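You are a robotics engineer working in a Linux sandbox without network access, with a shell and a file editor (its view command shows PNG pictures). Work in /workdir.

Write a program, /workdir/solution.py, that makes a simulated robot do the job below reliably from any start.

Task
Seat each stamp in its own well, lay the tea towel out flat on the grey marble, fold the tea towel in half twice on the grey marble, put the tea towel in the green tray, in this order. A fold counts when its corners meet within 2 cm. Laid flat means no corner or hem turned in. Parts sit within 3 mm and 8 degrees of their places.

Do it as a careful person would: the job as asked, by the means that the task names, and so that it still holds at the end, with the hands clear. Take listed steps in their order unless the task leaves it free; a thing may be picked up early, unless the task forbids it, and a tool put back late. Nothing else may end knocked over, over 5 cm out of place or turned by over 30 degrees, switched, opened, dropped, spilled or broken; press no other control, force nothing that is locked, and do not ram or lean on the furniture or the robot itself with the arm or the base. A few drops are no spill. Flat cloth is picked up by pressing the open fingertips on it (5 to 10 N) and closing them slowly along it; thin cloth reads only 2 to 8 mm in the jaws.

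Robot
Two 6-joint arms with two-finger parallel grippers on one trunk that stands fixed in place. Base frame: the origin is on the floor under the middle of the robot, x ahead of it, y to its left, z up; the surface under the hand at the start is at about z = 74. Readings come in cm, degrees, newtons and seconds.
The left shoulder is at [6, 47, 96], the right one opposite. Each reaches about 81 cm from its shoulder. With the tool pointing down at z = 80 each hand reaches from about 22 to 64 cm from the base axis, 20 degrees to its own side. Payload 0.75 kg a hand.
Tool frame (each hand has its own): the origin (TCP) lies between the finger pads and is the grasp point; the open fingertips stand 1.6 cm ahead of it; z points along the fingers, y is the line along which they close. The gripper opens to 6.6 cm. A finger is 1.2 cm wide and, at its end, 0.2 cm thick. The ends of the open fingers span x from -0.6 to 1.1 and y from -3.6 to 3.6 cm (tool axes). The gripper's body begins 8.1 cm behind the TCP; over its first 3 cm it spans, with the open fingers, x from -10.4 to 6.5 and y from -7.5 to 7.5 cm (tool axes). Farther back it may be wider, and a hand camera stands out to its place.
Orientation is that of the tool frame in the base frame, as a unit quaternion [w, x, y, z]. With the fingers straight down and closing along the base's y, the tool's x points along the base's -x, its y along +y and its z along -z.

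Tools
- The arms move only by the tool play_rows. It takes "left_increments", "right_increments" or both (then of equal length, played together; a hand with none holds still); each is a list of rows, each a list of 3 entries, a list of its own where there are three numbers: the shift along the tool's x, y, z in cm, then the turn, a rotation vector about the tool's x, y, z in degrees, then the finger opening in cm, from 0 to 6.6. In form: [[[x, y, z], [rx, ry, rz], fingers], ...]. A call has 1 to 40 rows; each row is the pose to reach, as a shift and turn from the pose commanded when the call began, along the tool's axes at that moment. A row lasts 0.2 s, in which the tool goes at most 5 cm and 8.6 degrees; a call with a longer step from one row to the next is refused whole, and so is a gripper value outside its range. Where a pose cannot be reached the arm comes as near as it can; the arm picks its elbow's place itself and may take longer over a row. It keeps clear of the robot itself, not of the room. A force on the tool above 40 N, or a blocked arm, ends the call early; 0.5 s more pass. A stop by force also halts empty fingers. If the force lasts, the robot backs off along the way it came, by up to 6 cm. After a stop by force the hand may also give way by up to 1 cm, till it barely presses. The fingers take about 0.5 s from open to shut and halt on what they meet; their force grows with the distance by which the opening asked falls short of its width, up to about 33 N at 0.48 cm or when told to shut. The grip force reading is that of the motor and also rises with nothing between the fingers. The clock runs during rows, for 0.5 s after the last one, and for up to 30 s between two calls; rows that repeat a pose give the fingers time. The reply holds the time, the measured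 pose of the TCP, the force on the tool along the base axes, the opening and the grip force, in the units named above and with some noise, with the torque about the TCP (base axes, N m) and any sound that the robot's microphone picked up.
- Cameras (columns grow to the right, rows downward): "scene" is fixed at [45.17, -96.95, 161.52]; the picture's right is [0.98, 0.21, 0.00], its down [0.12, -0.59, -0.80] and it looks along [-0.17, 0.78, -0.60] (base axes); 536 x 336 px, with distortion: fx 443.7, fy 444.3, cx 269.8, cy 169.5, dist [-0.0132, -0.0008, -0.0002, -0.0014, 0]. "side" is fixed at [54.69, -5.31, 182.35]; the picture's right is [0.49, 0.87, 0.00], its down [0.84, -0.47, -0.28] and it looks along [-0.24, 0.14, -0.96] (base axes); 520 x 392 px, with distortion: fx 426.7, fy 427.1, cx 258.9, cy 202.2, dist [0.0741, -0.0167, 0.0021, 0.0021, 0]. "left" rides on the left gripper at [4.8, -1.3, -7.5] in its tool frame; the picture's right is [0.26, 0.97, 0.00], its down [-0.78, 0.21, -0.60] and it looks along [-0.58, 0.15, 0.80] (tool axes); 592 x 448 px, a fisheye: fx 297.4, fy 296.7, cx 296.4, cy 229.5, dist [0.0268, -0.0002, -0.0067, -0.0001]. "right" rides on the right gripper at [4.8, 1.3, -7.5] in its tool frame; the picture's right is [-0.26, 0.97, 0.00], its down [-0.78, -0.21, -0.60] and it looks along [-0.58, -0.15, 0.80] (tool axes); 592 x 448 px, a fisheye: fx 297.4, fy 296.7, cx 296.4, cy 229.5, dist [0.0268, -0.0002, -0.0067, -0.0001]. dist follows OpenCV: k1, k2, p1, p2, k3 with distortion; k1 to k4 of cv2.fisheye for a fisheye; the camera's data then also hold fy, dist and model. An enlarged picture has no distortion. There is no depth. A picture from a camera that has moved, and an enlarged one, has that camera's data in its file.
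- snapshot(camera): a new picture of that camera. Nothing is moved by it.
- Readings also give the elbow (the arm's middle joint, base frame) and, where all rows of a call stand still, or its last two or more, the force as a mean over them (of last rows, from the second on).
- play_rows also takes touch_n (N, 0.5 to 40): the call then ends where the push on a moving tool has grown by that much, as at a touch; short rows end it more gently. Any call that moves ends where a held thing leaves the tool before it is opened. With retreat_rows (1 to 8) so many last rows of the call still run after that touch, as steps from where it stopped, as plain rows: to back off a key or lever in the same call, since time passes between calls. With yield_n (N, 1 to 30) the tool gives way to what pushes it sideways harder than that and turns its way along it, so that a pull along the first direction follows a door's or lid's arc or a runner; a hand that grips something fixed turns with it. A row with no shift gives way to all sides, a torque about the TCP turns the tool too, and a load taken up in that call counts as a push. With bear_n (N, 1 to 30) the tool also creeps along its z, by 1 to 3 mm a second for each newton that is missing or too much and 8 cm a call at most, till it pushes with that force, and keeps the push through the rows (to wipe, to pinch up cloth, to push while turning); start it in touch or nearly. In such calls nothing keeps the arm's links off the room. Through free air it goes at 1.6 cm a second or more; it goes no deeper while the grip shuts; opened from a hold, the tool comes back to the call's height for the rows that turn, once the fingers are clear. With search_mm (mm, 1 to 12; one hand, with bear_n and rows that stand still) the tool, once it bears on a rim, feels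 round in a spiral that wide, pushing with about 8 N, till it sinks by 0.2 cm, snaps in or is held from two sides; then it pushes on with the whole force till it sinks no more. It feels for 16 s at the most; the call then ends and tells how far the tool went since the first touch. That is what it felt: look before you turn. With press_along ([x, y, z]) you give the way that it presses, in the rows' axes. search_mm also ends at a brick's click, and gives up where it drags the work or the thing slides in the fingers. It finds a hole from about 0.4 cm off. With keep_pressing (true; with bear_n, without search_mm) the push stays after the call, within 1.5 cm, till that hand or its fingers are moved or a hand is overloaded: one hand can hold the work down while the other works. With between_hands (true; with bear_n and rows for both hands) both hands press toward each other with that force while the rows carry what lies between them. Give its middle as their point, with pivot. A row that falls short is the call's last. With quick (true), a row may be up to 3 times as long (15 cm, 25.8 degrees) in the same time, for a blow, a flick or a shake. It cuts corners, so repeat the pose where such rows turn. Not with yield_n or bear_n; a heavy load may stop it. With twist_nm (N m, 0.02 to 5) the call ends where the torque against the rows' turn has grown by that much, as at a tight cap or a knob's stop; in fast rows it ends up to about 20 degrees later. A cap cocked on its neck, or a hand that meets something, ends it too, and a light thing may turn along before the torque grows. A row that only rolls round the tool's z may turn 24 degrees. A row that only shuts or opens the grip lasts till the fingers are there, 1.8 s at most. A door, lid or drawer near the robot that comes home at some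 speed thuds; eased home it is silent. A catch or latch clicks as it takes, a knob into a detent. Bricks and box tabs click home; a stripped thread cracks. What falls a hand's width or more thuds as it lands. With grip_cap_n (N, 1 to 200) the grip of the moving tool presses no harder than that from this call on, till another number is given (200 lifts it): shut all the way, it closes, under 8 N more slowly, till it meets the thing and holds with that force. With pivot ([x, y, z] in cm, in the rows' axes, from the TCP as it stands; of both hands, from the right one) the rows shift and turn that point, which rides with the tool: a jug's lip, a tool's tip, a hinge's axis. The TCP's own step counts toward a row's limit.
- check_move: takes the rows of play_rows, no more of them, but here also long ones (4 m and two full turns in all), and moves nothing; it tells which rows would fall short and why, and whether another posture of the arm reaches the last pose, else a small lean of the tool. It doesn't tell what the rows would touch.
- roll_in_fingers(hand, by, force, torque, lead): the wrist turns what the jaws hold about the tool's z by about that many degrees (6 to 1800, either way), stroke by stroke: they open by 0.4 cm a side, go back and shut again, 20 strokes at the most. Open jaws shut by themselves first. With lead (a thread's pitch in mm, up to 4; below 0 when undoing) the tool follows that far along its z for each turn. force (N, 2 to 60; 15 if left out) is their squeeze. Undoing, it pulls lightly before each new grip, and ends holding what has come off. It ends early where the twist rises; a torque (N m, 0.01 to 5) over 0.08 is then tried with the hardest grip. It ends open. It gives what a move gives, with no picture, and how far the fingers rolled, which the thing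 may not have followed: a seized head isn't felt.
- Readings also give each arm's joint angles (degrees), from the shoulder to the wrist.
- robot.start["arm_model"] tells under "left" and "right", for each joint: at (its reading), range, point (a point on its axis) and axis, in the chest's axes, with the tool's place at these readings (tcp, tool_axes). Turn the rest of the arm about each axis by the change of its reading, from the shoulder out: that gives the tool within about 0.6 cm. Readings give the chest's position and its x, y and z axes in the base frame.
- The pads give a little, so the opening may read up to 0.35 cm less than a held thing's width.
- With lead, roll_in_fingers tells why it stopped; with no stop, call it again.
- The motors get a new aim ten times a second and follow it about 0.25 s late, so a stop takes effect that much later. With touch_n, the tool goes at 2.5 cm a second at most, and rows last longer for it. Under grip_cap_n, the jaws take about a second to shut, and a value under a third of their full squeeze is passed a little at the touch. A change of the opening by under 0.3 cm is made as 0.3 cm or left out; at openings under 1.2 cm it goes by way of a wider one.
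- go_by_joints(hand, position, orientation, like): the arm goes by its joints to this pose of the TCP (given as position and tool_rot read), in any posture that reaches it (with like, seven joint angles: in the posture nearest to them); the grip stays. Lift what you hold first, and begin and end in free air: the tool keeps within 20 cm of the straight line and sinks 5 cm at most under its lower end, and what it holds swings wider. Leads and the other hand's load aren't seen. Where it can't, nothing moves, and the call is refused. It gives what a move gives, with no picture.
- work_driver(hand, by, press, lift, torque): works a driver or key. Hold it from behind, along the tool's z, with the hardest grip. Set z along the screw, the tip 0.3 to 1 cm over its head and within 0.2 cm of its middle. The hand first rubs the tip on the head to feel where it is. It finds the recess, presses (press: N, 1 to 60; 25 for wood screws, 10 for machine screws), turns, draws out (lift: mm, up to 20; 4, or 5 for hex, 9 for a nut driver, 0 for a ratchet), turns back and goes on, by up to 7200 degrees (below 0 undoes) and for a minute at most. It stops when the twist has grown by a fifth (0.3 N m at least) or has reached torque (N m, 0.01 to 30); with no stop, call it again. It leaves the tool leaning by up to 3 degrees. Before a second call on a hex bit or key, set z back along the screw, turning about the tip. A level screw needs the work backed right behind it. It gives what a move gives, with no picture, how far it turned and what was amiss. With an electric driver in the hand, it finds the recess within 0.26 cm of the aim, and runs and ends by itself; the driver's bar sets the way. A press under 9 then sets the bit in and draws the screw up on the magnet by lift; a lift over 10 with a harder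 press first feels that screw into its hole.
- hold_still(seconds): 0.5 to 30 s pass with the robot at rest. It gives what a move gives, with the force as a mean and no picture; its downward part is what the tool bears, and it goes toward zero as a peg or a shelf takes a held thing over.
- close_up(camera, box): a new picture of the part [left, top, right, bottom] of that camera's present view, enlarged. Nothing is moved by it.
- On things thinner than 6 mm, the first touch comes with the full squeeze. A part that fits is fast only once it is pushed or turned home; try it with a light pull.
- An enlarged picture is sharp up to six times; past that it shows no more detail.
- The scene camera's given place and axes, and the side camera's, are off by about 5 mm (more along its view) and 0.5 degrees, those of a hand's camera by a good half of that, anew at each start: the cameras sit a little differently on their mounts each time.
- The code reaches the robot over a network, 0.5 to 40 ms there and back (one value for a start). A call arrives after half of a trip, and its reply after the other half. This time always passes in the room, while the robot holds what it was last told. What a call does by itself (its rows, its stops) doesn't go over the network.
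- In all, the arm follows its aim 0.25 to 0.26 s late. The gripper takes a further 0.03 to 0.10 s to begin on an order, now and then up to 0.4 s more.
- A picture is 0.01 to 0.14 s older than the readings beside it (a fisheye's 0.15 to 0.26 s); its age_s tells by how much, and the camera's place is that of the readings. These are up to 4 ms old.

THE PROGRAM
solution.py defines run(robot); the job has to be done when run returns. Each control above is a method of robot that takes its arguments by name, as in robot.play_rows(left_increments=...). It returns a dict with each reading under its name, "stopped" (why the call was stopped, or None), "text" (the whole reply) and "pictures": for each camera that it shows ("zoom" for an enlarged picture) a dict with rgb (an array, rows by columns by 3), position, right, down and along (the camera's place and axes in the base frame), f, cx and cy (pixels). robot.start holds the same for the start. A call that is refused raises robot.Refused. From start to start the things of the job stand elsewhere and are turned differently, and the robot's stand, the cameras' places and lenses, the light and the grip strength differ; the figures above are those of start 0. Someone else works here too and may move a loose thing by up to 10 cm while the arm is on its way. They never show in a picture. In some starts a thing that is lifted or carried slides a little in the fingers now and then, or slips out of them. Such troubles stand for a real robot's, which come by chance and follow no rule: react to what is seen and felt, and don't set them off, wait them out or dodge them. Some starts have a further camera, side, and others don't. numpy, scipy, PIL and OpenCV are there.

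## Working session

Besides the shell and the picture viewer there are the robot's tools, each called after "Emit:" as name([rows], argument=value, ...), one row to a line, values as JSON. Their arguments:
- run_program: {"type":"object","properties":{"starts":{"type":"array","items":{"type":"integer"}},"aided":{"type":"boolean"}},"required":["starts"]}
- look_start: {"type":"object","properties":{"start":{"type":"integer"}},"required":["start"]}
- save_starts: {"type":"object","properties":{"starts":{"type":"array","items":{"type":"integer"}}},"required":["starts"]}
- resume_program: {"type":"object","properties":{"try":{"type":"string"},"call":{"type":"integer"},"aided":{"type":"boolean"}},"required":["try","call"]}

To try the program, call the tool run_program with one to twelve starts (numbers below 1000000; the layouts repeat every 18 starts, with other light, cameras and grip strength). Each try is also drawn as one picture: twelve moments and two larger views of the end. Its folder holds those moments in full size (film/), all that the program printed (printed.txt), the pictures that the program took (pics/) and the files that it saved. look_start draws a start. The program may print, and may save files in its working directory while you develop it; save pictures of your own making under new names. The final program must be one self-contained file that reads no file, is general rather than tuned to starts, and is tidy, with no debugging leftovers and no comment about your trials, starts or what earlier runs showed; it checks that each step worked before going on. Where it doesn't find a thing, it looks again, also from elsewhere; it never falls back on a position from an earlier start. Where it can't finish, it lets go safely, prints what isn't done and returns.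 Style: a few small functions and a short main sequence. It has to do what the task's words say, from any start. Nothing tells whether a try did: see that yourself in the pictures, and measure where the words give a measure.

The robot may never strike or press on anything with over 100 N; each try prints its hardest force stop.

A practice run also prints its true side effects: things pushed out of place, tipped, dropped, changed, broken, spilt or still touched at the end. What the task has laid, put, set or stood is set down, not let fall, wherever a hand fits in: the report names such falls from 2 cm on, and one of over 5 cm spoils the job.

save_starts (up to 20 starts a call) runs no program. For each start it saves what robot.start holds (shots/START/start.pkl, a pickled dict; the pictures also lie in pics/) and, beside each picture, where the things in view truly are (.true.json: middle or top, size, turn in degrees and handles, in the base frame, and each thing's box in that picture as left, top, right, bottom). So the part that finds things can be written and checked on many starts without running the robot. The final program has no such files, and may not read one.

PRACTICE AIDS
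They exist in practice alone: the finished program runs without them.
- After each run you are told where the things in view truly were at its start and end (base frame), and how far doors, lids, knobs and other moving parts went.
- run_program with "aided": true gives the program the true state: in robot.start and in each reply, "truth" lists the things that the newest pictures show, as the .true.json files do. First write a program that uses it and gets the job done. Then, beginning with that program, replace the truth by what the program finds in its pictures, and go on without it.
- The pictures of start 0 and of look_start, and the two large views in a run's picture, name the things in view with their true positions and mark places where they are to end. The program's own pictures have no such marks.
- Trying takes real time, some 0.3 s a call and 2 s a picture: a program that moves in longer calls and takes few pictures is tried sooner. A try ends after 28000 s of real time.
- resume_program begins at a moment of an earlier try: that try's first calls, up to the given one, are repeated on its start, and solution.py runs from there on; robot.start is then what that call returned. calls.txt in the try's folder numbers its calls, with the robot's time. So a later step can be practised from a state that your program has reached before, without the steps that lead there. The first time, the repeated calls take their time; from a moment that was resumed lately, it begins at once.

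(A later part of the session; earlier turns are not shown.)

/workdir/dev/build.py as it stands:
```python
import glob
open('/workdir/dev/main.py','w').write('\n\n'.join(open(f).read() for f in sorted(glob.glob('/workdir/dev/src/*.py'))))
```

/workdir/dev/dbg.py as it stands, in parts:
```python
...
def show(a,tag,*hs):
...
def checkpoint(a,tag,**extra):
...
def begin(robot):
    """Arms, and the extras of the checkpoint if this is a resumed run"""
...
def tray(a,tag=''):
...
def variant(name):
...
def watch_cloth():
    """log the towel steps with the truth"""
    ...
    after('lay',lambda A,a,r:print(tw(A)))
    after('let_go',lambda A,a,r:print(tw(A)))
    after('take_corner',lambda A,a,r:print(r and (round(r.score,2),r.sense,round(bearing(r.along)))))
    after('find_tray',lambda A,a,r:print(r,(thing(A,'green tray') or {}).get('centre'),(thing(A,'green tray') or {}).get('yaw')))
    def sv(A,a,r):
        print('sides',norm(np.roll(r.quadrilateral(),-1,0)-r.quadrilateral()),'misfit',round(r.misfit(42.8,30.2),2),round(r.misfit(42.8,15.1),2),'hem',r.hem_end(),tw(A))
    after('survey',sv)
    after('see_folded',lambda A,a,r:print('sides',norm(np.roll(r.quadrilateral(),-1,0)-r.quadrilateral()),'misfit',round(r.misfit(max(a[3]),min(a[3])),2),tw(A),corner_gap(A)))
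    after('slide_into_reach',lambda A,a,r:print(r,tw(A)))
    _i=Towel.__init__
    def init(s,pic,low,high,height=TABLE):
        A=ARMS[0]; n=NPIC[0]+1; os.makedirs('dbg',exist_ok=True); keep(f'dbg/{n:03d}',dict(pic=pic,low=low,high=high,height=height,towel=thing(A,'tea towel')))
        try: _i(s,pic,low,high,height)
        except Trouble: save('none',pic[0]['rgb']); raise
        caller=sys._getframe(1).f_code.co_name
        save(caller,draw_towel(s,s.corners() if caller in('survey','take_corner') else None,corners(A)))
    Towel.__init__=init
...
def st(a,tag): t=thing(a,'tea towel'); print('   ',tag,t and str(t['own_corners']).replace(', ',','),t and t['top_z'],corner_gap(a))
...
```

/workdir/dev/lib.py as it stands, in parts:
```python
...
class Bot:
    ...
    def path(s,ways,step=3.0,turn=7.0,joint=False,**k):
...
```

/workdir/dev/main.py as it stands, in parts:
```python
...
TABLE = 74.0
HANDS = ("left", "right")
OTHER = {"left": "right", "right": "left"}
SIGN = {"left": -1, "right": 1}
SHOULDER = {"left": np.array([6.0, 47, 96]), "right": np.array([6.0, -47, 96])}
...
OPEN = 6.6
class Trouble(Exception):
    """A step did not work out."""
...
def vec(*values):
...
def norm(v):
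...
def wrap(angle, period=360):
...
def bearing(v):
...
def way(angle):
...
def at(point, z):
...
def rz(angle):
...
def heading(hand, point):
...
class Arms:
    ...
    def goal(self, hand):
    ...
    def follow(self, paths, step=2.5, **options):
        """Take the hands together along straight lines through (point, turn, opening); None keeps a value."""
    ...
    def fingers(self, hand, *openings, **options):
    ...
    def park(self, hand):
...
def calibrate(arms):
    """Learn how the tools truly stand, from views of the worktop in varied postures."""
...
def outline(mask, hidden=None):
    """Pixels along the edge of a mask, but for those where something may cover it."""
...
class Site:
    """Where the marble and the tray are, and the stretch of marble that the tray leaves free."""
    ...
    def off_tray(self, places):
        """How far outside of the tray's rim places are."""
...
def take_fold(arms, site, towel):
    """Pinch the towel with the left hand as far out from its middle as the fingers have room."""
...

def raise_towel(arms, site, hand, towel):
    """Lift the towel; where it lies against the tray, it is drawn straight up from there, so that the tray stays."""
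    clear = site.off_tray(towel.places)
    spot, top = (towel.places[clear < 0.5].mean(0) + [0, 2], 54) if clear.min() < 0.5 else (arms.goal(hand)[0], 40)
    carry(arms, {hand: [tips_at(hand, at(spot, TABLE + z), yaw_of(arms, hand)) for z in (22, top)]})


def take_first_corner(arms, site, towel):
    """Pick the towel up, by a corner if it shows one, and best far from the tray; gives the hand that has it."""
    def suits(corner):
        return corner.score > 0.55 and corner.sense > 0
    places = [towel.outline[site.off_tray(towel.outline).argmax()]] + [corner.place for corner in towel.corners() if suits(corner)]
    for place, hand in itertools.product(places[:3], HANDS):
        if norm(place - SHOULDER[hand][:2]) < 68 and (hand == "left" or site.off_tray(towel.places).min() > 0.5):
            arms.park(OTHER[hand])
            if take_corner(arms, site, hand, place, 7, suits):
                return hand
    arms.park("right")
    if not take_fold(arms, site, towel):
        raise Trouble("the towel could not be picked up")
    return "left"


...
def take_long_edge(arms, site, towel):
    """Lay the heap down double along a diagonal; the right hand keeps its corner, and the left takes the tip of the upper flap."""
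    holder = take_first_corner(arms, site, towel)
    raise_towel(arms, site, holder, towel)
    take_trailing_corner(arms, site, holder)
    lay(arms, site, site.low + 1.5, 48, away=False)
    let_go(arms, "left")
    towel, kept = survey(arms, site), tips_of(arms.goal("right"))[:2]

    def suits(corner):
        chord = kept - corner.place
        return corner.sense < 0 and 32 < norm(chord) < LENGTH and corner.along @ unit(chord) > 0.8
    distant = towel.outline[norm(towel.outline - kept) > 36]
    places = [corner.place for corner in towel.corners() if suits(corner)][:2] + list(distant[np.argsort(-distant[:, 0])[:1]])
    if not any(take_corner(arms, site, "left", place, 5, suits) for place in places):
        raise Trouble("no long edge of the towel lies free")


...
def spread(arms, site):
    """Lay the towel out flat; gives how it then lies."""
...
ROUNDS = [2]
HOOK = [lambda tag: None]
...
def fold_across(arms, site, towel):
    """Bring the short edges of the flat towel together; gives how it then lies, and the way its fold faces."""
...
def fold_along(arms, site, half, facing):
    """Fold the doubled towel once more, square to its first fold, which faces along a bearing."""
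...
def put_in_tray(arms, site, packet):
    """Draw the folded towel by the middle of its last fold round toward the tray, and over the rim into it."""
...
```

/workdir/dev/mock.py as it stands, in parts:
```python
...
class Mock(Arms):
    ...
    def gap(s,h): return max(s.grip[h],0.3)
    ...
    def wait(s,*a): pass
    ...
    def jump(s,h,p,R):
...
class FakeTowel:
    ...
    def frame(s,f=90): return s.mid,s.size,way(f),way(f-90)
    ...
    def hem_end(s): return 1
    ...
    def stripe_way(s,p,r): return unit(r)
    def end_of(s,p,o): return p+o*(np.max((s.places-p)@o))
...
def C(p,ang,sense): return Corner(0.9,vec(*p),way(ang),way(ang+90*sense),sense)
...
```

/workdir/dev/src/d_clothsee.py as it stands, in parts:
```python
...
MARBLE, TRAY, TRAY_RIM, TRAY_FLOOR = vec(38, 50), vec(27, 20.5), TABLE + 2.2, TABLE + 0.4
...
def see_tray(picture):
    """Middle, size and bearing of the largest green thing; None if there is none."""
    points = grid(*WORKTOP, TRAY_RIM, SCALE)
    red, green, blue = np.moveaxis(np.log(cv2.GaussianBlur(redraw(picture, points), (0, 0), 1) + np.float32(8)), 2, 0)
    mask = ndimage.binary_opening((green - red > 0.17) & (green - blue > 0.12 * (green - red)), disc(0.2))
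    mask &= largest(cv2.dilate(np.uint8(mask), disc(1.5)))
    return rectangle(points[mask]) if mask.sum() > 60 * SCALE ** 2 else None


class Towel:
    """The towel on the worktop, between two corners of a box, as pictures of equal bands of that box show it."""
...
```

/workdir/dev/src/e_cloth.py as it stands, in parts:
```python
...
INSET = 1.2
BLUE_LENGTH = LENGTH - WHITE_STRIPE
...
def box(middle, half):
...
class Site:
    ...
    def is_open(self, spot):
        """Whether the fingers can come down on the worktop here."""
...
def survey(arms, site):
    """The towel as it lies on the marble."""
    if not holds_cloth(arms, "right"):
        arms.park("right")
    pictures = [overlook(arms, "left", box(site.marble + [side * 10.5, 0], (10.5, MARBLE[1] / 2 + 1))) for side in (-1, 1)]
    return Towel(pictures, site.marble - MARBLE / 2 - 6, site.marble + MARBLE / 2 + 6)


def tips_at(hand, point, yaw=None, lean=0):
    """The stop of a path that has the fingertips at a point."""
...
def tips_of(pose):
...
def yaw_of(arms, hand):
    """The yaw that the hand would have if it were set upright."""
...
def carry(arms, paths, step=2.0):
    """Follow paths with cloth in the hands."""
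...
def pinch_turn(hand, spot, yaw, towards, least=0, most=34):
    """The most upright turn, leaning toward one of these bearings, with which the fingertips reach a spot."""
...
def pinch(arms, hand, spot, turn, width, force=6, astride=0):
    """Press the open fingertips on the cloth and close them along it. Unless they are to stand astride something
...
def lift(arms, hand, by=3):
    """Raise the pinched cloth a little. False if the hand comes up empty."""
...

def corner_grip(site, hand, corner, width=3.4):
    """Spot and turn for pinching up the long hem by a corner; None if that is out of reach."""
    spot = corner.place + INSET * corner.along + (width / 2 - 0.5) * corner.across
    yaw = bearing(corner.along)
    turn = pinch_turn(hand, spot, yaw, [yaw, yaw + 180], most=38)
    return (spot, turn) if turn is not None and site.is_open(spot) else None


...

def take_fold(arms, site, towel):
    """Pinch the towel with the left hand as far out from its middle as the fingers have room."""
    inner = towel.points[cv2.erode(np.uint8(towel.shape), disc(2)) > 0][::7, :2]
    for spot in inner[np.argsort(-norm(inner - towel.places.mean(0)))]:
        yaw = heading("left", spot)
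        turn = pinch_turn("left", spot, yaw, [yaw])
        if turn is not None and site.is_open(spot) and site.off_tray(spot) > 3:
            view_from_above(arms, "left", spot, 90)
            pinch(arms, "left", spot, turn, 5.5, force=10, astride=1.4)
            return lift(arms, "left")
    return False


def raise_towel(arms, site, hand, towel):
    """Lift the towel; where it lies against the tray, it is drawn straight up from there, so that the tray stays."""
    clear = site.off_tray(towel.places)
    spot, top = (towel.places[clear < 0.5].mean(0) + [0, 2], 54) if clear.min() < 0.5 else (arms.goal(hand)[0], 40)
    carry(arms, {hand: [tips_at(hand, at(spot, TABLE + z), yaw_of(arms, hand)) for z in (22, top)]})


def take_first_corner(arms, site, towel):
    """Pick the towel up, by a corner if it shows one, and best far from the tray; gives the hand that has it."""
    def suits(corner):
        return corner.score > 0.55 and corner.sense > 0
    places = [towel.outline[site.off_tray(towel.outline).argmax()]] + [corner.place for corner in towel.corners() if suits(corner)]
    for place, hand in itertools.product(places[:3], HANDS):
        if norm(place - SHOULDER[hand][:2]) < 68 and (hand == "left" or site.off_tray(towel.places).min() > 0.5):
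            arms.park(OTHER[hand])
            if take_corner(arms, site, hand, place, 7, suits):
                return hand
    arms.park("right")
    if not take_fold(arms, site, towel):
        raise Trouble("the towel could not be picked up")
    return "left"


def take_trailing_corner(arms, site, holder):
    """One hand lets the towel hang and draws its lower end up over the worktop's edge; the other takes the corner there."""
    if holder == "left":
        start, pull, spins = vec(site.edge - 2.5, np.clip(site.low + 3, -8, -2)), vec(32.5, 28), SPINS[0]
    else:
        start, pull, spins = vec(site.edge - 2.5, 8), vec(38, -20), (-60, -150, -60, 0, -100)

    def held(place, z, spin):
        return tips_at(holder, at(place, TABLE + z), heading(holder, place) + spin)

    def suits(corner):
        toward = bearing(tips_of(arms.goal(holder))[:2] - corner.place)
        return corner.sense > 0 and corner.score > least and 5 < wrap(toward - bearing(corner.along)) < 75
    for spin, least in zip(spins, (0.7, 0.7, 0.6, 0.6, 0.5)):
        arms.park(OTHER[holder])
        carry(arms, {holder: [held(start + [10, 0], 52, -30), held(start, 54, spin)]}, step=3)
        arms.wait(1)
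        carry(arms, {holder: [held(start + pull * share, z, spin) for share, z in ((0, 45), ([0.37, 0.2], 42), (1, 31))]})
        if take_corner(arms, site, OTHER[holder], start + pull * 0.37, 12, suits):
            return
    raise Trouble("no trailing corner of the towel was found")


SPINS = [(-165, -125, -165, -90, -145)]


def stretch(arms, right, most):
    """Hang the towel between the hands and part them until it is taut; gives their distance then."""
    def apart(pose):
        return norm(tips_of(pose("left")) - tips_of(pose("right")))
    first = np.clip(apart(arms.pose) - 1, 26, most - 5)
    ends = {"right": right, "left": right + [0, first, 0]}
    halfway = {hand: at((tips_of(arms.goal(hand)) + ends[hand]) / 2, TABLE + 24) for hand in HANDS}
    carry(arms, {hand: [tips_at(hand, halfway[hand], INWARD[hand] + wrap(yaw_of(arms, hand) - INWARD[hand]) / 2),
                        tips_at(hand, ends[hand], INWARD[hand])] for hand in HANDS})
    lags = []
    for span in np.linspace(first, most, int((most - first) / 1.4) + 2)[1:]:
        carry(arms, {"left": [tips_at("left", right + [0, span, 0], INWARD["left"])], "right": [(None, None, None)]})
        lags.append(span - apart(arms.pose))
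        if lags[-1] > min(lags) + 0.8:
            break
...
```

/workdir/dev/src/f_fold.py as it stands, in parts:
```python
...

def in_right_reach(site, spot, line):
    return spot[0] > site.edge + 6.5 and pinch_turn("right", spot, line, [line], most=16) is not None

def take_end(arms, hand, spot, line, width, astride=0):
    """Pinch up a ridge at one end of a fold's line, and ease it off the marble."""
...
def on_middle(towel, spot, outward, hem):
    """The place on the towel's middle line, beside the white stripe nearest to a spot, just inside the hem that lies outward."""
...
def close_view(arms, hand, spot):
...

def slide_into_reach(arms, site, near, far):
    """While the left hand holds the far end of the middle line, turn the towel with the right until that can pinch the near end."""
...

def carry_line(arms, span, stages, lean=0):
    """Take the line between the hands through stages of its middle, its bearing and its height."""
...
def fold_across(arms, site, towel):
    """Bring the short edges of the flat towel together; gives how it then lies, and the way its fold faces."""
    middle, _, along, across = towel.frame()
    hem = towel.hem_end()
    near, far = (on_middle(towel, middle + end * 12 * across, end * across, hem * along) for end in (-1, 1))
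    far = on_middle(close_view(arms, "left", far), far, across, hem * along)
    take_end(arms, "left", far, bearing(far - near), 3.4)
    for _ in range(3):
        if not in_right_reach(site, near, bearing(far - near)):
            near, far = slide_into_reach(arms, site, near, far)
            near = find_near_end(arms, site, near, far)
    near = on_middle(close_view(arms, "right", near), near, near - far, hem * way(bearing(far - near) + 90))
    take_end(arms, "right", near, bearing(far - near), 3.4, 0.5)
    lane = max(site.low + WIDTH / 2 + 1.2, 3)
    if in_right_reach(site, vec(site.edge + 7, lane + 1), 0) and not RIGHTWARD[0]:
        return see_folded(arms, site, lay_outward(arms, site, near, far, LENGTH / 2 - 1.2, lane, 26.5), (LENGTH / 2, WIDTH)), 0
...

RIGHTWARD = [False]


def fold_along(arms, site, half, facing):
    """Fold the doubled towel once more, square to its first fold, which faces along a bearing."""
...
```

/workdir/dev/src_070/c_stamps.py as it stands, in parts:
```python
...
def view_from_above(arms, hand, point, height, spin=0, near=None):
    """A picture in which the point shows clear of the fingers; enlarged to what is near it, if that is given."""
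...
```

```bash
cd /workdir; cp -r dev/src dev/src_071; python3 - <<'E'
import re
def sub(f,a,b):
    s=open(f).read(); assert s.count(a)==1,(f,a,s.count(a)); open(f,'w').write(s.replace(a,b))
def between(f,a,b,new):
    s=open(f).read(); i=s.index(a); j=s.index(b,i); open(f,'w').write(s[:i]+new+s[j:])
D,E,F='dev/src/d_clothsee.py','dev/src/e_cloth.py','dev/src/f_fold.py'
sub(D,'green - blue > 0.12 * (green - red)','blue - green < 0.3 * (green - red)')
sub(E,'site.marble - MARBLE / 2 - 6, site.marble','site.marble - MARBLE / 2 - [6, 2], site.marble')
between(E,'def corner_grip','def take_fold','''def corner_grip(site, hand, corner, width=3.4, narrow=False):
    """Spot and turn for pinching up a corner; None if that is out of reach. The fingers close across the long hem,
    or along it where only a narrow strip lies free."""
    if narrow:
        spot, yaw = corner.place + (width / 2 - 0.7) * corner.along + 0.95 * corner.across, bearing(corner.across) - 10
    else:
        spot, yaw = corner.place + INSET * corner.along + (width / 2 - 0.5) * corner.across, bearing(corner.along)
    yaw = heading(hand, spot) + np.clip(wrap(yaw - heading(hand, spot)), -167, 167)
    turn = pinch_turn(hand, spot, yaw, [yaw, yaw + 180])
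    return (spot, turn) if turn is not None and site.is_open(spot) else None


def take_corner(arms, site, hand, near, reach, suits, narrow=False):
    """Pick up the best corner that a close look shows within some cm of a place; gives it, or None."""
    for width in (3.4, 4.2, 5.0):
        for _ in range(3):
            picture = view_from_above(arms, hand, near, 89 + reach / 2, 0, box(near, reach + 6))
            corners = [c for c in Towel([picture], near - reach - 8, near + reach + 8).corners()
                       if c.score > 0.4 and norm(c.place - near) < reach and suits(c) and corner_grip(site, hand, c, width, narrow)]
            if not corners:
                return None
            corner, centred = corners[0], norm(corners[0].place - near) < 4
            near, reach = corner.place, 5
            if centred:
                break
        pinch(arms, hand, *corner_grip(site, hand, corner, width, narrow), width, force=2 * width)
        if lift(arms, hand) and arms.gap(hand) > 0.14:
            return corner
        arms.fingers(hand, OPEN)
    return None


''')
sub(E,'[0, 2], 54) if','[0, 2], 63) if')
sub(E,'''        return corner.score > 0.55 and corner.sense > 0
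''','''        return corner.score > 0.5 and corner.sense > 0
''')
sub(E,'take_corner(arms, site, hand, place, 7, suits):','take_corner(arms, site, hand, place, 7, suits, narrow=True):')
between(E,'def take_trailing_corner','def stretch','''def take_trailing_corner(arms, site, holder):
    """One hand lets the towel hang and draws its lower end up over the worktop's edge; the other takes the corner there."""
    if holder == "left":
        start, pull, spins = vec(site.edge - 2.5, np.clip(site.low + 3, -8, -2)), vec(32.5, 28), (-42, 5, -90, 50, -135)
    else:
        start, pull, spins = vec(site.edge - 2.5, 8), vec(31, -18), (105, 150, 60, 15, -30)

    def held(place, z, spin):
        return tips_at(holder, at(place, TABLE + z), heading(holder, place) + spin)

    def suits(corner):
        toward = bearing(tips_of(arms.goal(holder))[:2] - corner.place)
        return corner.sense > 0 and corner.score > least and 5 < wrap(toward - bearing(corner.along)) < 75
    for spin, least in zip(spins, (0.7, 0.7, 0.6, 0.6, 0.5)):
        arms.park(OTHER[holder])
        before = wrap(yaw_of(arms, holder) - heading(holder, arms.goal(holder)[0]))
        carry(arms, {holder: [held(start + [out, 0], 54, before + share * (spin - before)) for out, share in ((12, 0), (5, 0.5), (0, 1))]}, step=3)
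        arms.wait(1)
        carry(arms, {holder: [held(start, 45, spin), held(start + pull * [0.37, 0.2], 42, spin)]})
        for further in ((2, 0), (8, -2)):
            carry(arms, {holder: [held(start + pull + further, 31, spin)]})
            if take_corner(arms, site, OTHER[holder], start + pull * 0.37, 12, suits):
                return
    raise Trouble("no trailing corner of the towel was found")


''')
between(F,'def in_right_reach','def take_end','''def in_reach(site, hand, spot, line):
    return spot[0] > site.edge + 6.5 and pinch_turn(hand, spot, line, [line], most=16) is not None


''')
between(F,'def slide_into_reach','def carry_line','''def middle_line(towel, hem):
    """For each hand its end of the line across the towel's middle, as measured from the left edge."""
    middle = towel.places.mean(0)
    across = towel.stripe_way(middle, [1, 0])
    along = way(bearing(across) + 90)
    middle = towel.end_of(middle, along) - BLUE_LENGTH / 2 * along
    return {hand: on_middle(towel, middle - SIGN[hand] * 12 * across, -SIGN[hand] * across, hem * along) for hand in HANDS}


def slide(arms, site, hand, end, pivot):
    """Press on the towel with shut fingers and turn it about a pivot until this hand can pinch the end of the line."""
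    line = bearing((end - pivot) * -SIGN[hand])
    press, shift = end - SIGN[hand] * 7 * way(line + 90), vec(max(site.edge + 7.5 - end[0], 0), 0)

    def turned(place, angle):
        return pivot + shift + rz(angle).apply(at(place - pivot, 0))[:2]
    angle = next((angle for angle in range(40) if in_reach(site, hand, turned(end, angle) + [0, SIGN[hand]], line + angle)), 40)
    start, stop = (at(np.maximum(place, [site.edge + 7.5, site.low + 2]), TABLE - 0.2) for place in (press, turned(press, angle)))
    arms.park(OTHER[hand])
    arms.fingers(hand, 0)
    arms.jump(hand, *tips_at(hand, start + [0, 0, 10])[:2])
    arms.follow({hand: [tips_at(hand, point) for point in (start + [0, 0, 2], start, stop, stop + [0, 0, 3])]}, step=1.2)
    arms.follow({hand: [(*tips_at(hand, stop + [0, 0, 12])[:2], OPEN)]})


def bring_into_reach(arms, site, towel, hem):
    """Turn the flat towel as little as will let each hand reach its end of the middle line; gives these ends."""
    for _ in range(5):
        ends = middle_line(towel, hem)
        short = [hand for hand in HANDS if not in_reach(site, hand, ends[hand], bearing(ends["left"] - ends["right"]))]
        if not short:
            return ends
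        slide(arms, site, short[-1], ends[short[-1]], ends[OTHER[short[-1]]])
        towel = survey(arms, site)
    raise Trouble("the towel could not be brought into reach")


''')
between(F,'    middle, _, along, across = towel.frame()\n    hem','    lane = max','''    hem = towel.hem_end()
    ends = bring_into_reach(arms, site, towel, hem)
    for hand in HANDS:
        across = ends["left"] - ends["right"]
        ends[hand] = on_middle(close_view(arms, hand, ends[hand]), ends[hand], -SIGN[hand] * across, hem * way(bearing(across) + 90))
        take_end(arms, hand, ends[hand], bearing(ends["left"] - ends["right"]), 3.4, 0.5)
    far, near = ends["left"], ends["right"]
''')
sub(F,'in_right_reach(site, vec(site.edge + 7, lane + 1), 0) and not RIGHTWARD[0]','in_reach(site, "right", vec(site.edge + 7, lane + 1), 0)')
sub(F,'''RIGHTWARD = [False]


''','')
E
python3 dev/build.py; cat dev/mock.py; grep -n "def view_from_above" -A22 dev/src/c_stamps.py
```

```text
"""kinematic dry run of the cloth motions"""
import sys; sys.path.insert(0,'/workdir/dev')
import main,pickle
from main import *
np.set_printoptions(precision=1,suppress=True,linewidth=200)
def keepout(h,p):
    z=p[2]
    need=np.interp(z,[76,80,83,86],[25.3,24.2,22.6,12])
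    if h=='left' and p[1]>=36: need=max(need,np.interp(z,[80,86,89,95],[27,22,20,12]))
    return need-p[0]
class Mock(Arms):
    def __init__(s):
        s.grip={h:OPEN for h in HANDS}; s.aim={}; s.sent={}; s.error={h:np.zeros(12) for h in HANDS}; s.sense={h:np.zeros(6) for h in HANDS}; s.read={}; s.moving=False; s.rows=0
        for h in HANDS: p=vec(26,-58*SIGN[h],104); s.aim[h]=s.sent[h]=inverse(h,p,upright(h,p))
    def joints(s,h): return s.aim[h]
    def gap(s,h): return max(s.grip[h],0.3)
    def command(s,h,q,b): return q
    def forget_aim(s,h): pass
    def recover_aim(s,h): pass
    def wait(s,*a): pass
    def check(s,rows):
        who=[f.f_code.co_name for f in (sys._getframe(k) for k in range(2,6) if k<len(__import__('inspect').stack())) if f.f_code.co_name not in('follow','carry','move','shift','<module>','<genexpr>')][:2]
        for h,R in rows.items():
            Q=np.vstack([s.sent[h],np.array(R)[:,:6]]); rm=np.minimum(Q-LIMITS[:,0],LIMITS[:,1]-Q); P=[forward(h,q) for q in Q]
            k,j=np.unravel_index(rm.argmin(),rm.shape)
            if rm.min()<2: print('   LIMIT',who,h,'joint',j+1,round(rm.min(),1),P[k][0])
            ko=[keepout(h,p) for p,_ in P]
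            if max(ko)>0: print('   KEEPOUT',who,h,round(max(ko),1),P[np.argmax(ko)][0])
            if len(R)>1 and np.abs(np.diff(Q,axis=0)).max()>40: k=np.abs(np.diff(Q,axis=0)).max(1).argmax(); print('   FLIP',who,h,Q[k],Q[k+1],P[k][0])
            o=OTHER[h]; PO=[forward(o,q) for q in np.array(rows[o])[:,:6]] if o in rows else [forward(o,s.sent[o])]*len(R)
            d=min(norm((p-R_.apply([0,0,10]))-(po-Ro.apply([0,0,10]))) for (p,R_),(po,Ro) in zip(P[1:],PO))
            if d<19 and h=='left': print('   NEAR',who,round(d,1))
            lean=max(np.degrees(np.arccos(min(1,-R_.apply([0,0,1])[2]))) for _,R_ in P)
            if lean>78: print('   lean',who,h,round(lean))
    def send(s,rows,**k):
        s.check(rows); s.rows+=max(map(len,rows.values()))
        for h in rows: s.sent[h],s.grip[h]=rows[h][-1][:6],rows[h][-1][6]
        return True
    def jump(s,h,p,R):
        q=inverse(h,p,R); s.sent[h]=q; s.check({h:[np.r_[q,0]]}); s.aim[h]=q; return True
    def look(s,*a): return None
def site_for(yc,turn=0):
    s=Site.__new__(Site); s.marble=vec(41,yc); s.tray=vec(40,yc+32.5); s.tray_turn=turn; s.edge=20; s.low=yc-25; s.middle=yc-1.5; return s
class FakeTowel:
    def __init__(s,mid,size,ang=0,cs=()): s.mid,s.size,s.ang,s.cs=mid,vec(*size),ang,cs; s.places=s.outline=box(mid,s.size/2)[:,:2]
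    def corners(s): return list(s.cs)
    def frame(s,f=90): return s.mid,s.size,way(f),way(f-90)
    def white_hem(s,c): return 1
    def hem_end(s): return 1
    def white_stripe(s,p,a): return p
    def stripe_way(s,p,r): return unit(r)
    def end_of(s,p,o): return p+o*(np.max((s.places-p)@o))
    def quadrilateral(s,f=90):
        a,c=way(f)*s.size.max()/2,way(f-90)*s.size.min()/2; return np.array([s.mid+a+c,s.mid-a+c,s.mid-a-c,s.mid+a-c])
def C(p,ang,sense): return Corner(0.9,vec(*p),way(ang),way(ang+90*sense),sense)
NEXT=[]
def take_corner(arms,site,hand,near,reach,suits=lambda c:True):
    c=NEXT.pop(0)
    if c is None: view_from_above(arms,hand,near,89+reach/2); return None
    view_from_above(arms,hand,near,89+reach/2); g=corner_grip(site,hand,c)
    if not g or not suits(c): print('   NOGRIP',hand,c.place,bool(g)); NEXT.insert(0,c); return None
    pinch(arms,hand,*g,3.4); lift(arms,hand); return c
main.take_corner=take_corner
main.overlook=lambda a,h,pts,yaw=0:a.jump(h,at(pts.mean(0)-[12,0,0],105),upright(h,at(pts.mean(0)-[12,0,0],105),-15))
if __name__=='__main__':
  for yc in (15,25,5):
    print('yc',yc); a=Mock(); s=site_for(yc); low=s.low; lane=np.clip(low+3,-8,-2)
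    A=C((42.5,yc-14),37,1); B=C((50,low+35),-125,-1); T=C((32,lane+10),10,1) if yc>5 else C((31,1),-70,1)
    NEXT[:]=[A,None,None,None,None,T,B]
    main.survey=lambda a,s:FakeTowel(vec(40,yc),(20,36),cs=[B])
    try:
        take_long_edge(a,s,FakeTowel(vec(40,yc+1),(4,30),cs=[A])); lay(a,s,s.middle-SPAN/2,SPAN+.5,True); let_go(a,*HANDS,ahead=(2,0))
    except Trouble as e: print('TROUBLE',e)
    print('  first spin'); a=Mock(); NEXT[:]=[A,T,B]; take_long_edge(a,s,FakeTowel(vec(40,yc+1),(4,30),cs=[A]))
    for rw in (False,True):
        print('  folds',rw); a=Mock(); a.park('right'); main.RIGHTWARD[0]=rw
        main.close_view=lambda a,h,p:(view_from_above(a,h,p,88),FakeTowel(p,(4.4,4.4)))[1]
        main.find_near_end=lambda a,s,n,f:(print('   slid to',n,f,round(bearing(f-n))),n)[1]
        main.see_folded=lambda a,s,near,size:(a.park('right'),FakeTowel(near,size))[1]
        main.find_tray=lambda a,n:(n,0); main.Towel=lambda *k:None
        try:
            half,facing=fold_across(a,s,FakeTowel(vec(40.4,s.middle),(30.2,42.8))); print('   half',half.mid,facing); pk=fold_along(a,s,half,facing); put_in_tray(a,s,pk); print('  ok',pk.mid)
        except Trouble as e: print('TROUBLE',e)
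40:def view_from_above(arms, hand, point, height, spin=0, near=None):
41-    """A picture in which the point shows clear of the fingers; enlarged to what is near it, if that is given."""
42-    yaw = heading(hand, point) + spin
43-    place = at(point[:2] + 1.5 * way(yaw), height)
44-    turn = upright(hand, place, yaw)
45-    if norm(arms.goal(hand)[0] - place) > 25:
46-        arms.jump(hand, place, turn)
47-    else:
48-        arms.follow({hand: [(at(arms.goal(hand)[0], max(arms.goal(hand)[0][2], 84)), None, None), (place, turn, None)]})
49-    return arms.look(hand, near)
50-
51-
52-def measure_holder(arms, holder, empty):
53-    """Pose of the holder from a close look at its empty wells; None if it is not about there."""
54-    picture = view_from_above(arms, STAMP_HAND, holder, 93, 0, around(holder, 10, 0))
55-    for _ in range(3):
56-        holder, fit = see_wells(picture, holder, empty, (2, 2, 0.02, 10, 0.01, 0.01))
57-    return holder if fit > 0.5 else None
58-
59-
60-def find_holder(arms, empty, last=None):
61-    """Pose of the holder: where it last was, or else sought along the worktop."""
62-    holder = None if last is None else measure_holder(arms, last, empty)
```

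```bash
cd /workdir; python3 - <<'E'
s=open('dev/mock.py').read()
s=s.replace("def take_corner(arms,site,hand,near,reach,suits=lambda c:True):","def take_corner(arms,site,hand,near,reach,suits=lambda c:True,narrow=False):").replace("g=corner_grip(site,hand,c)","g=corner_grip(site,hand,c,3.4,narrow)")
s=s.replace("NEXT[:]=[A,None,None,None,None,T,B]","NEXT[:]=[A]+[None]*9+[T,B]").replace("C((42.5,yc-14),37,1)","C((40.5,yc-9),35,1)")
i=s.index("    for rw in")
s=s[:i]+'''    print('  folds'); a=Mock(); a.park('right')
    main.close_view=lambda a,h,p:(view_from_above(a,h,p,88),FakeTowel(p,(4.4,4.4)))[1]
    main.on_middle=lambda t,p,o,h:p
    ENDS={'right':vec(27.5,s.middle),'left':vec(54,s.middle)}
    main.middle_line=lambda t,h:dict(ENDS)
    def sl(a,site,hand,end,pivot):
        f=a.follow; seen=[]
        a.follow=lambda p,**k:(seen.append(p),f(p,**k))[1]; SL(a,site,hand,end,pivot); a.follow=f
        p,q=(tips_of(seen[0][hand][k])[:2] for k in (1,2)); ang=bearing(q-pivot)-bearing(p-pivot); ENDS[hand]=pivot+rz(ang).apply(at(end-pivot,0))[:2]; print('   slide',hand,p,q,ENDS)
    SL=globals().setdefault('SL',main.slide); main.slide=sl
    main.see_folded=lambda a,s,near,size:(a.park('right'),FakeTowel(near,size))[1]
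    main.find_tray=lambda a,n:(n,0); main.Towel=lambda *k:None
    try:
        half,facing=fold_across(a,s,FakeTowel(vec(40.4,s.middle),(30.2,42.8))); print('   half',half.mid,facing); pk=fold_along(a,s,half,facing); put_in_tray(a,s,pk); print('  ok',pk.mid)
    except Trouble as e: print('TROUBLE',e)
'''
open('dev/mock.py','w').write(s)
E
python3 dev/mock.py
```

```text
yc 15
  first spin
  folds
   slide right [27.5  6.5] [29.1  2. ] {'right': array([27.9,  8.9]), 'left': array([54. , 13.5])}
   half [37.1  6.3] 0
   NEAR ['send', 'carry_line'] 18.8
   NEAR ['send', 'carry_line'] 18.1
  ok [32.2 12. ]
yc 25
  first spin
  folds
   slide right [27.5 16.5] [35.2  3.5] {'right': array([31.5,  9.5]), 'left': array([54. , 23.5])}
   half [40.2 12.5] -90
  ok [32.2 13. ]
yc 5
   NOGRIP right [31.  1.] True
TROUBLE no trailing corner of the towel was found
  first spin
   NOGRIP right [31.  1.] True
   NOGRIP right [31.  1.] True
   NOGRIP right [31.  1.] True
   NOGRIP right [31.  1.] True
   NOGRIP right [31.  1.] True
   NOGRIP right [31.  1.] True
   NOGRIP right [31.  1.] True
   NOGRIP right [31.  1.] True
   NOGRIP right [31.  1.] True
   NOGRIP right [31.  1.] TrueTraceback (most recent call last):
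  File "/workdir/dev/mock.py", line 74, in <module>
    print('  first spin'); a=Mock(); NEXT[:]=[A,T,B]; take_long_edge(a,s,FakeTowel(vec(40,yc+1),(4,30),cs=[A]))
                                                      ~~~~~~~~~~~~~~^^^^^^^^^^^^^^^^^^^^^^^^^^^^^^^^^^^^^^^^^^^
  File "/workdir/dev/main.py", line 1247, in take_long_edge
    take_trailing_corner(arms, site, holder)
    ~~~~~~~~~~~~~~~~~~~~^^^^^^^^^^^^^^^^^^^^
  File "/workdir/dev/main.py", line 1209, in take_trailing_corner
    raise Trouble("no trailing corner of the towel was found")
main.Trouble: no trailing corner of the towel was found
```

```bash
cd /workdir; cat > dev/ed.py <<'E'
def sub(f,a,b):
    s=open(f).read(); assert s.count(a)==1,(f,a,s.count(a)); open(f,'w').write(s.replace(a,b))
def between(f,a,b,new):
    s=open(f).read(); i=s.index(a); j=s.index(b,i) if b else len(s); open(f,'w').write(s[:i]+new+s[j:])
A,B,C,D,E,F,G=['dev/src/'+n+'.py' for n in('a_core','b_stampsee','c_stamps','d_clothsee','e_cloth','f_fold','g_run')]
E
python3 - <<'E'
import sys; sys.path.insert(0,'dev')
from ed import *
between(F,'def slide','    arms.park(OTHER[hand])','''def slide(arms, site, hand, end, pivot):
    """Press beside this hand's end of the line with shut fingers, and draw the towel round until the hand can pinch that end."""
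    def line(place):
        return bearing((pivot - place) * SIGN[hand])
    places = [vec(max(end[0], site.edge + 7.5), end[1] - SIGN[hand] * by) for by in np.arange(0, 16, 0.5)]
    target = next((place for place in places if in_reach(site, hand, place + [0, SIGN[hand]], line(place))), places[-1])
    start, stop = (at(np.maximum(place - SIGN[hand] * 7 * way(line(place) + 90), [site.edge + 7, site.low + 2]), TABLE - 0.2)
                   for place in (end, target))
''')
s=open('dev/mock.py').read()
s=s.replace("A=C((40.5,yc-9),35,1)","A=C((40.5,yc-9-3*(yc==5)),35,1)").replace("ENDS[hand]=pivot+rz(ang).apply(at(end-pivot,0))[:2]","ENDS[hand]=end+[0,q[1]-p[1]]")
open('dev/mock.py','w').write(s)
E
python3 dev/build.py; python3 dev/mock.py
```

```text
yc 15
  first spin
  folds
   slide right [27.5  6.5] [28.7  2.1] {'right': array([27.5,  9.1]), 'left': array([54. , 13.5])}
   half [37.1  6.3] 0
   NEAR ['send', 'carry_line'] 18.8
   NEAR ['send', 'carry_line'] 18.1
  ok [32.2 12. ]
yc 25
  first spin
  folds
   slide right [27.5 16.5] [30.6  4.2] {'right': array([27.5, 11.2]), 'left': array([54. , 23.5])}
   half [41.6 12.5] -90
  ok [32.2 13. ]
yc 5
   NOGRIP right [31.  1.] True
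TROUBLE no trailing corner of the towel was found
  first spin
   NOGRIP right [31.  1.] True
   NOGRIP right [31.  1.] True
   NOGRIP right [31.  1.] True
   NOGRIP right [31.  1.] True
   NOGRIP right [31.  1.] True
   NOGRIP right [31.  1.] True
   NOGRIP right [31.  1.] True
   NOGRIP right [31.  1.] True
   NOGRIP right [31.  1.] True
   NOGRIP right [31.  1.] TrueTraceback (most recent call last):
  File "/workdir/dev/mock.py", line 74, in <module>
    print('  first spin'); a=Mock(); NEXT[:]=[A,T,B]; take_long_edge(a,s,FakeTowel(vec(40,yc+1),(4,30),cs=[A]))
                                                      ~~~~~~~~~~~~~~^^^^^^^^^^^^^^^^^^^^^^^^^^^^^^^^^^^^^^^^^^^
  File "/workdir/dev/main.py", line 1247, in take_long_edge
    take_trailing_corner(arms, site, holder)
    ~~~~~~~~~~~~~~~~~~~~^^^^^^^^^^^^^^^^^^^^
  File "/workdir/dev/main.py", line 1209, in take_trailing_corner
    raise Trouble("no trailing corner of the towel was found")
main.Trouble: no trailing corner of the towel was found
```

```bash
cd /workdir; python3 - <<'E'
import sys; sys.path.insert(0,'dev')
from ed import *
between(E,'def raise_towel','def stretch','''def raise_towel(arms, site, towel):
    """Lift the towel; where it lies against the tray, it is drawn straight up and clear from there, so that the tray stays."""
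    clear = site.off_tray(towel.places)
    spot, top = (towel.places[clear < 0.5].mean(0) + [0, 2], 63) if clear.min() < 0.5 else (arms.goal("left")[0], 40)
    carry(arms, {"left": [tips_at("left", at(spot, TABLE + z), yaw_of(arms, "left")) for z in (22, top)]})


def take_first_corner(arms, site, towel):
    """Pick the towel up with the left hand, by a corner if it shows one, and best far from the tray."""
    def suits(corner):
        return corner.score > 0.5 and corner.sense > 0
    places = [towel.outline[site.off_tray(towel.outline).argmax()]] + [corner.place for corner in towel.corners() if suits(corner)]
    places = [place for place in places if norm(place - SHOULDER["left"][:2]) < 70][:3]
    arms.park("right")
    if not any(take_corner(arms, site, "left", place, 7, suits, narrow=True) for place in places) and not take_fold(arms, site, towel):
        raise Trouble("the towel could not be picked up")


def take_trailing_corner(arms, site):
    """The left hand lets the towel hang and draws its lower end up over the worktop's edge; the right takes the corner
    there. Until that corner lands with the same face up as the first, the towel is hung again and turned."""
    start = vec(site.edge - 2.5, np.clip(site.low + 3, -8, -2))

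    def held(offset, z, spin):
        return tips_at("left", at(start + offset, TABLE + z), heading("left", start + offset) + spin)

    def suits(corner):
        toward = bearing(tips_of(arms.goal("left"))[:2] - corner.place)
        return corner.sense > 0 and corner.score > least and 5 < wrap(toward - bearing(corner.along)) < 75
    for spin, least in ((-42, 0.7), (5, 0.7), (-90, 0.6), (50, 0.6), (-135, 0.5)):
        arms.park("right")
        before = wrap(yaw_of(arms, "left") - heading("left", arms.goal("left")[0]))
        carry(arms, {"left": [held((out, 0), 54, before + share * (spin - before)) for out, share in ((12, 0), (5, 0.5), (0, 1))]}, step=3)
        arms.wait(1)
        carry(arms, {"left": [held((0, 0), 45, spin), held((12, 5.6), 42, spin)]})
        for pull in ((34.5, 28), (40.5, 26)):
            carry(arms, {"left": [held(pull, 31, spin)]})
            if take_corner(arms, site, "right", start + [12, 10], 12, suits):
                return
    raise Trouble("no trailing corner of the towel was found")


''')
sub(E,'''    holder = take_first_corner(arms, site, towel)
    raise_towel(arms, site, holder, towel)
    take_trailing_corner(arms, site, holder)
''','''    take_first_corner(arms, site, towel)
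    raise_towel(arms, site, towel)
    take_trailing_corner(arms, site)
''')
s=open('dev/mock.py').read().replace("if yc>5 else C((31,1),-70,1)","")
open('dev/mock.py','w').write(s)
E
python3 dev/build.py; python3 dev/mock.py
cat > solution.py <<'E'
import sys; sys.path.insert(0,'/workdir/dev')
from dbg import *
def run(robot):
    a,cp=begin(robot); watch_cloth(); v=variant('r072')
    main.HOOK[0]=lambda tag:(show(a,tag,'left'),st(a,tag))
    main.ROUNDS[0]=1
    g=main.middle_line
    main.middle_line=lambda *k:(lambda r:(print('     middle line',r),r)[1])(g(*k))
    try:
        main.calibrate(a); site=main.Site(a); print('site',site.marble,site.tray)
        towel=main.spread(a,site); checkpoint(a,'flat',site=site,seen=towel)
        half,facing=main.fold_across(a,site,towel); checkpoint(a,'half',site=site,seen=half,facing=facing)
        packet=main.fold_along(a,site,half,facing); checkpoint(a,'packet',site=site,seen=packet)
        main.put_in_tray(a,site,packet); st(a,'end'); tray(a)
    except (Trouble,robot.Refused) as e:
        print('FAILED',repr(e))
    except Exception:
        import traceback; print(traceback.format_exc())
E
sed -i "s/after('slide_into_reach',lambda A,a,r:print(r,tw(A)))/after('slide',lambda A,a,r:print(a[3],tw(A)))/" dev/dbg.py; python3 -c "
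import sys; sys.path.insert(0,'dev')
import dbg; dbg.watch_cloth()"; python3 -m pyflakes dev/main.py 2>/dev/null
```

```text
yc 15
  first spin
  folds
   slide right [27.5  6.5] [28.7  2.1] {'right': array([27.5,  9.1]), 'left': array([54. , 13.5])}
   half [37.1  6.3] 0
   NEAR ['send', 'carry_line'] 18.8
   NEAR ['send', 'carry_line'] 18.1
  ok [32.2 12. ]
yc 25
  first spin
  folds
   slide right [27.5 16.5] [30.6  4.2] {'right': array([27.5, 11.2]), 'left': array([54. , 23.5])}
   half [41.6 12.5] -90
  ok [32.2 13. ]
yc 5
  first spin
  folds
   slide left [54.  10.5] [52.6 15.9] {'right': array([27.5,  3.5]), 'left': array([54. ,  8.9])}
   half [37.1  3. ] 0
   NEAR ['send', 'carry_line'] 17.5
   NEAR ['send', 'carry_line'] 17.3
  ok [32.2  2. ]
```

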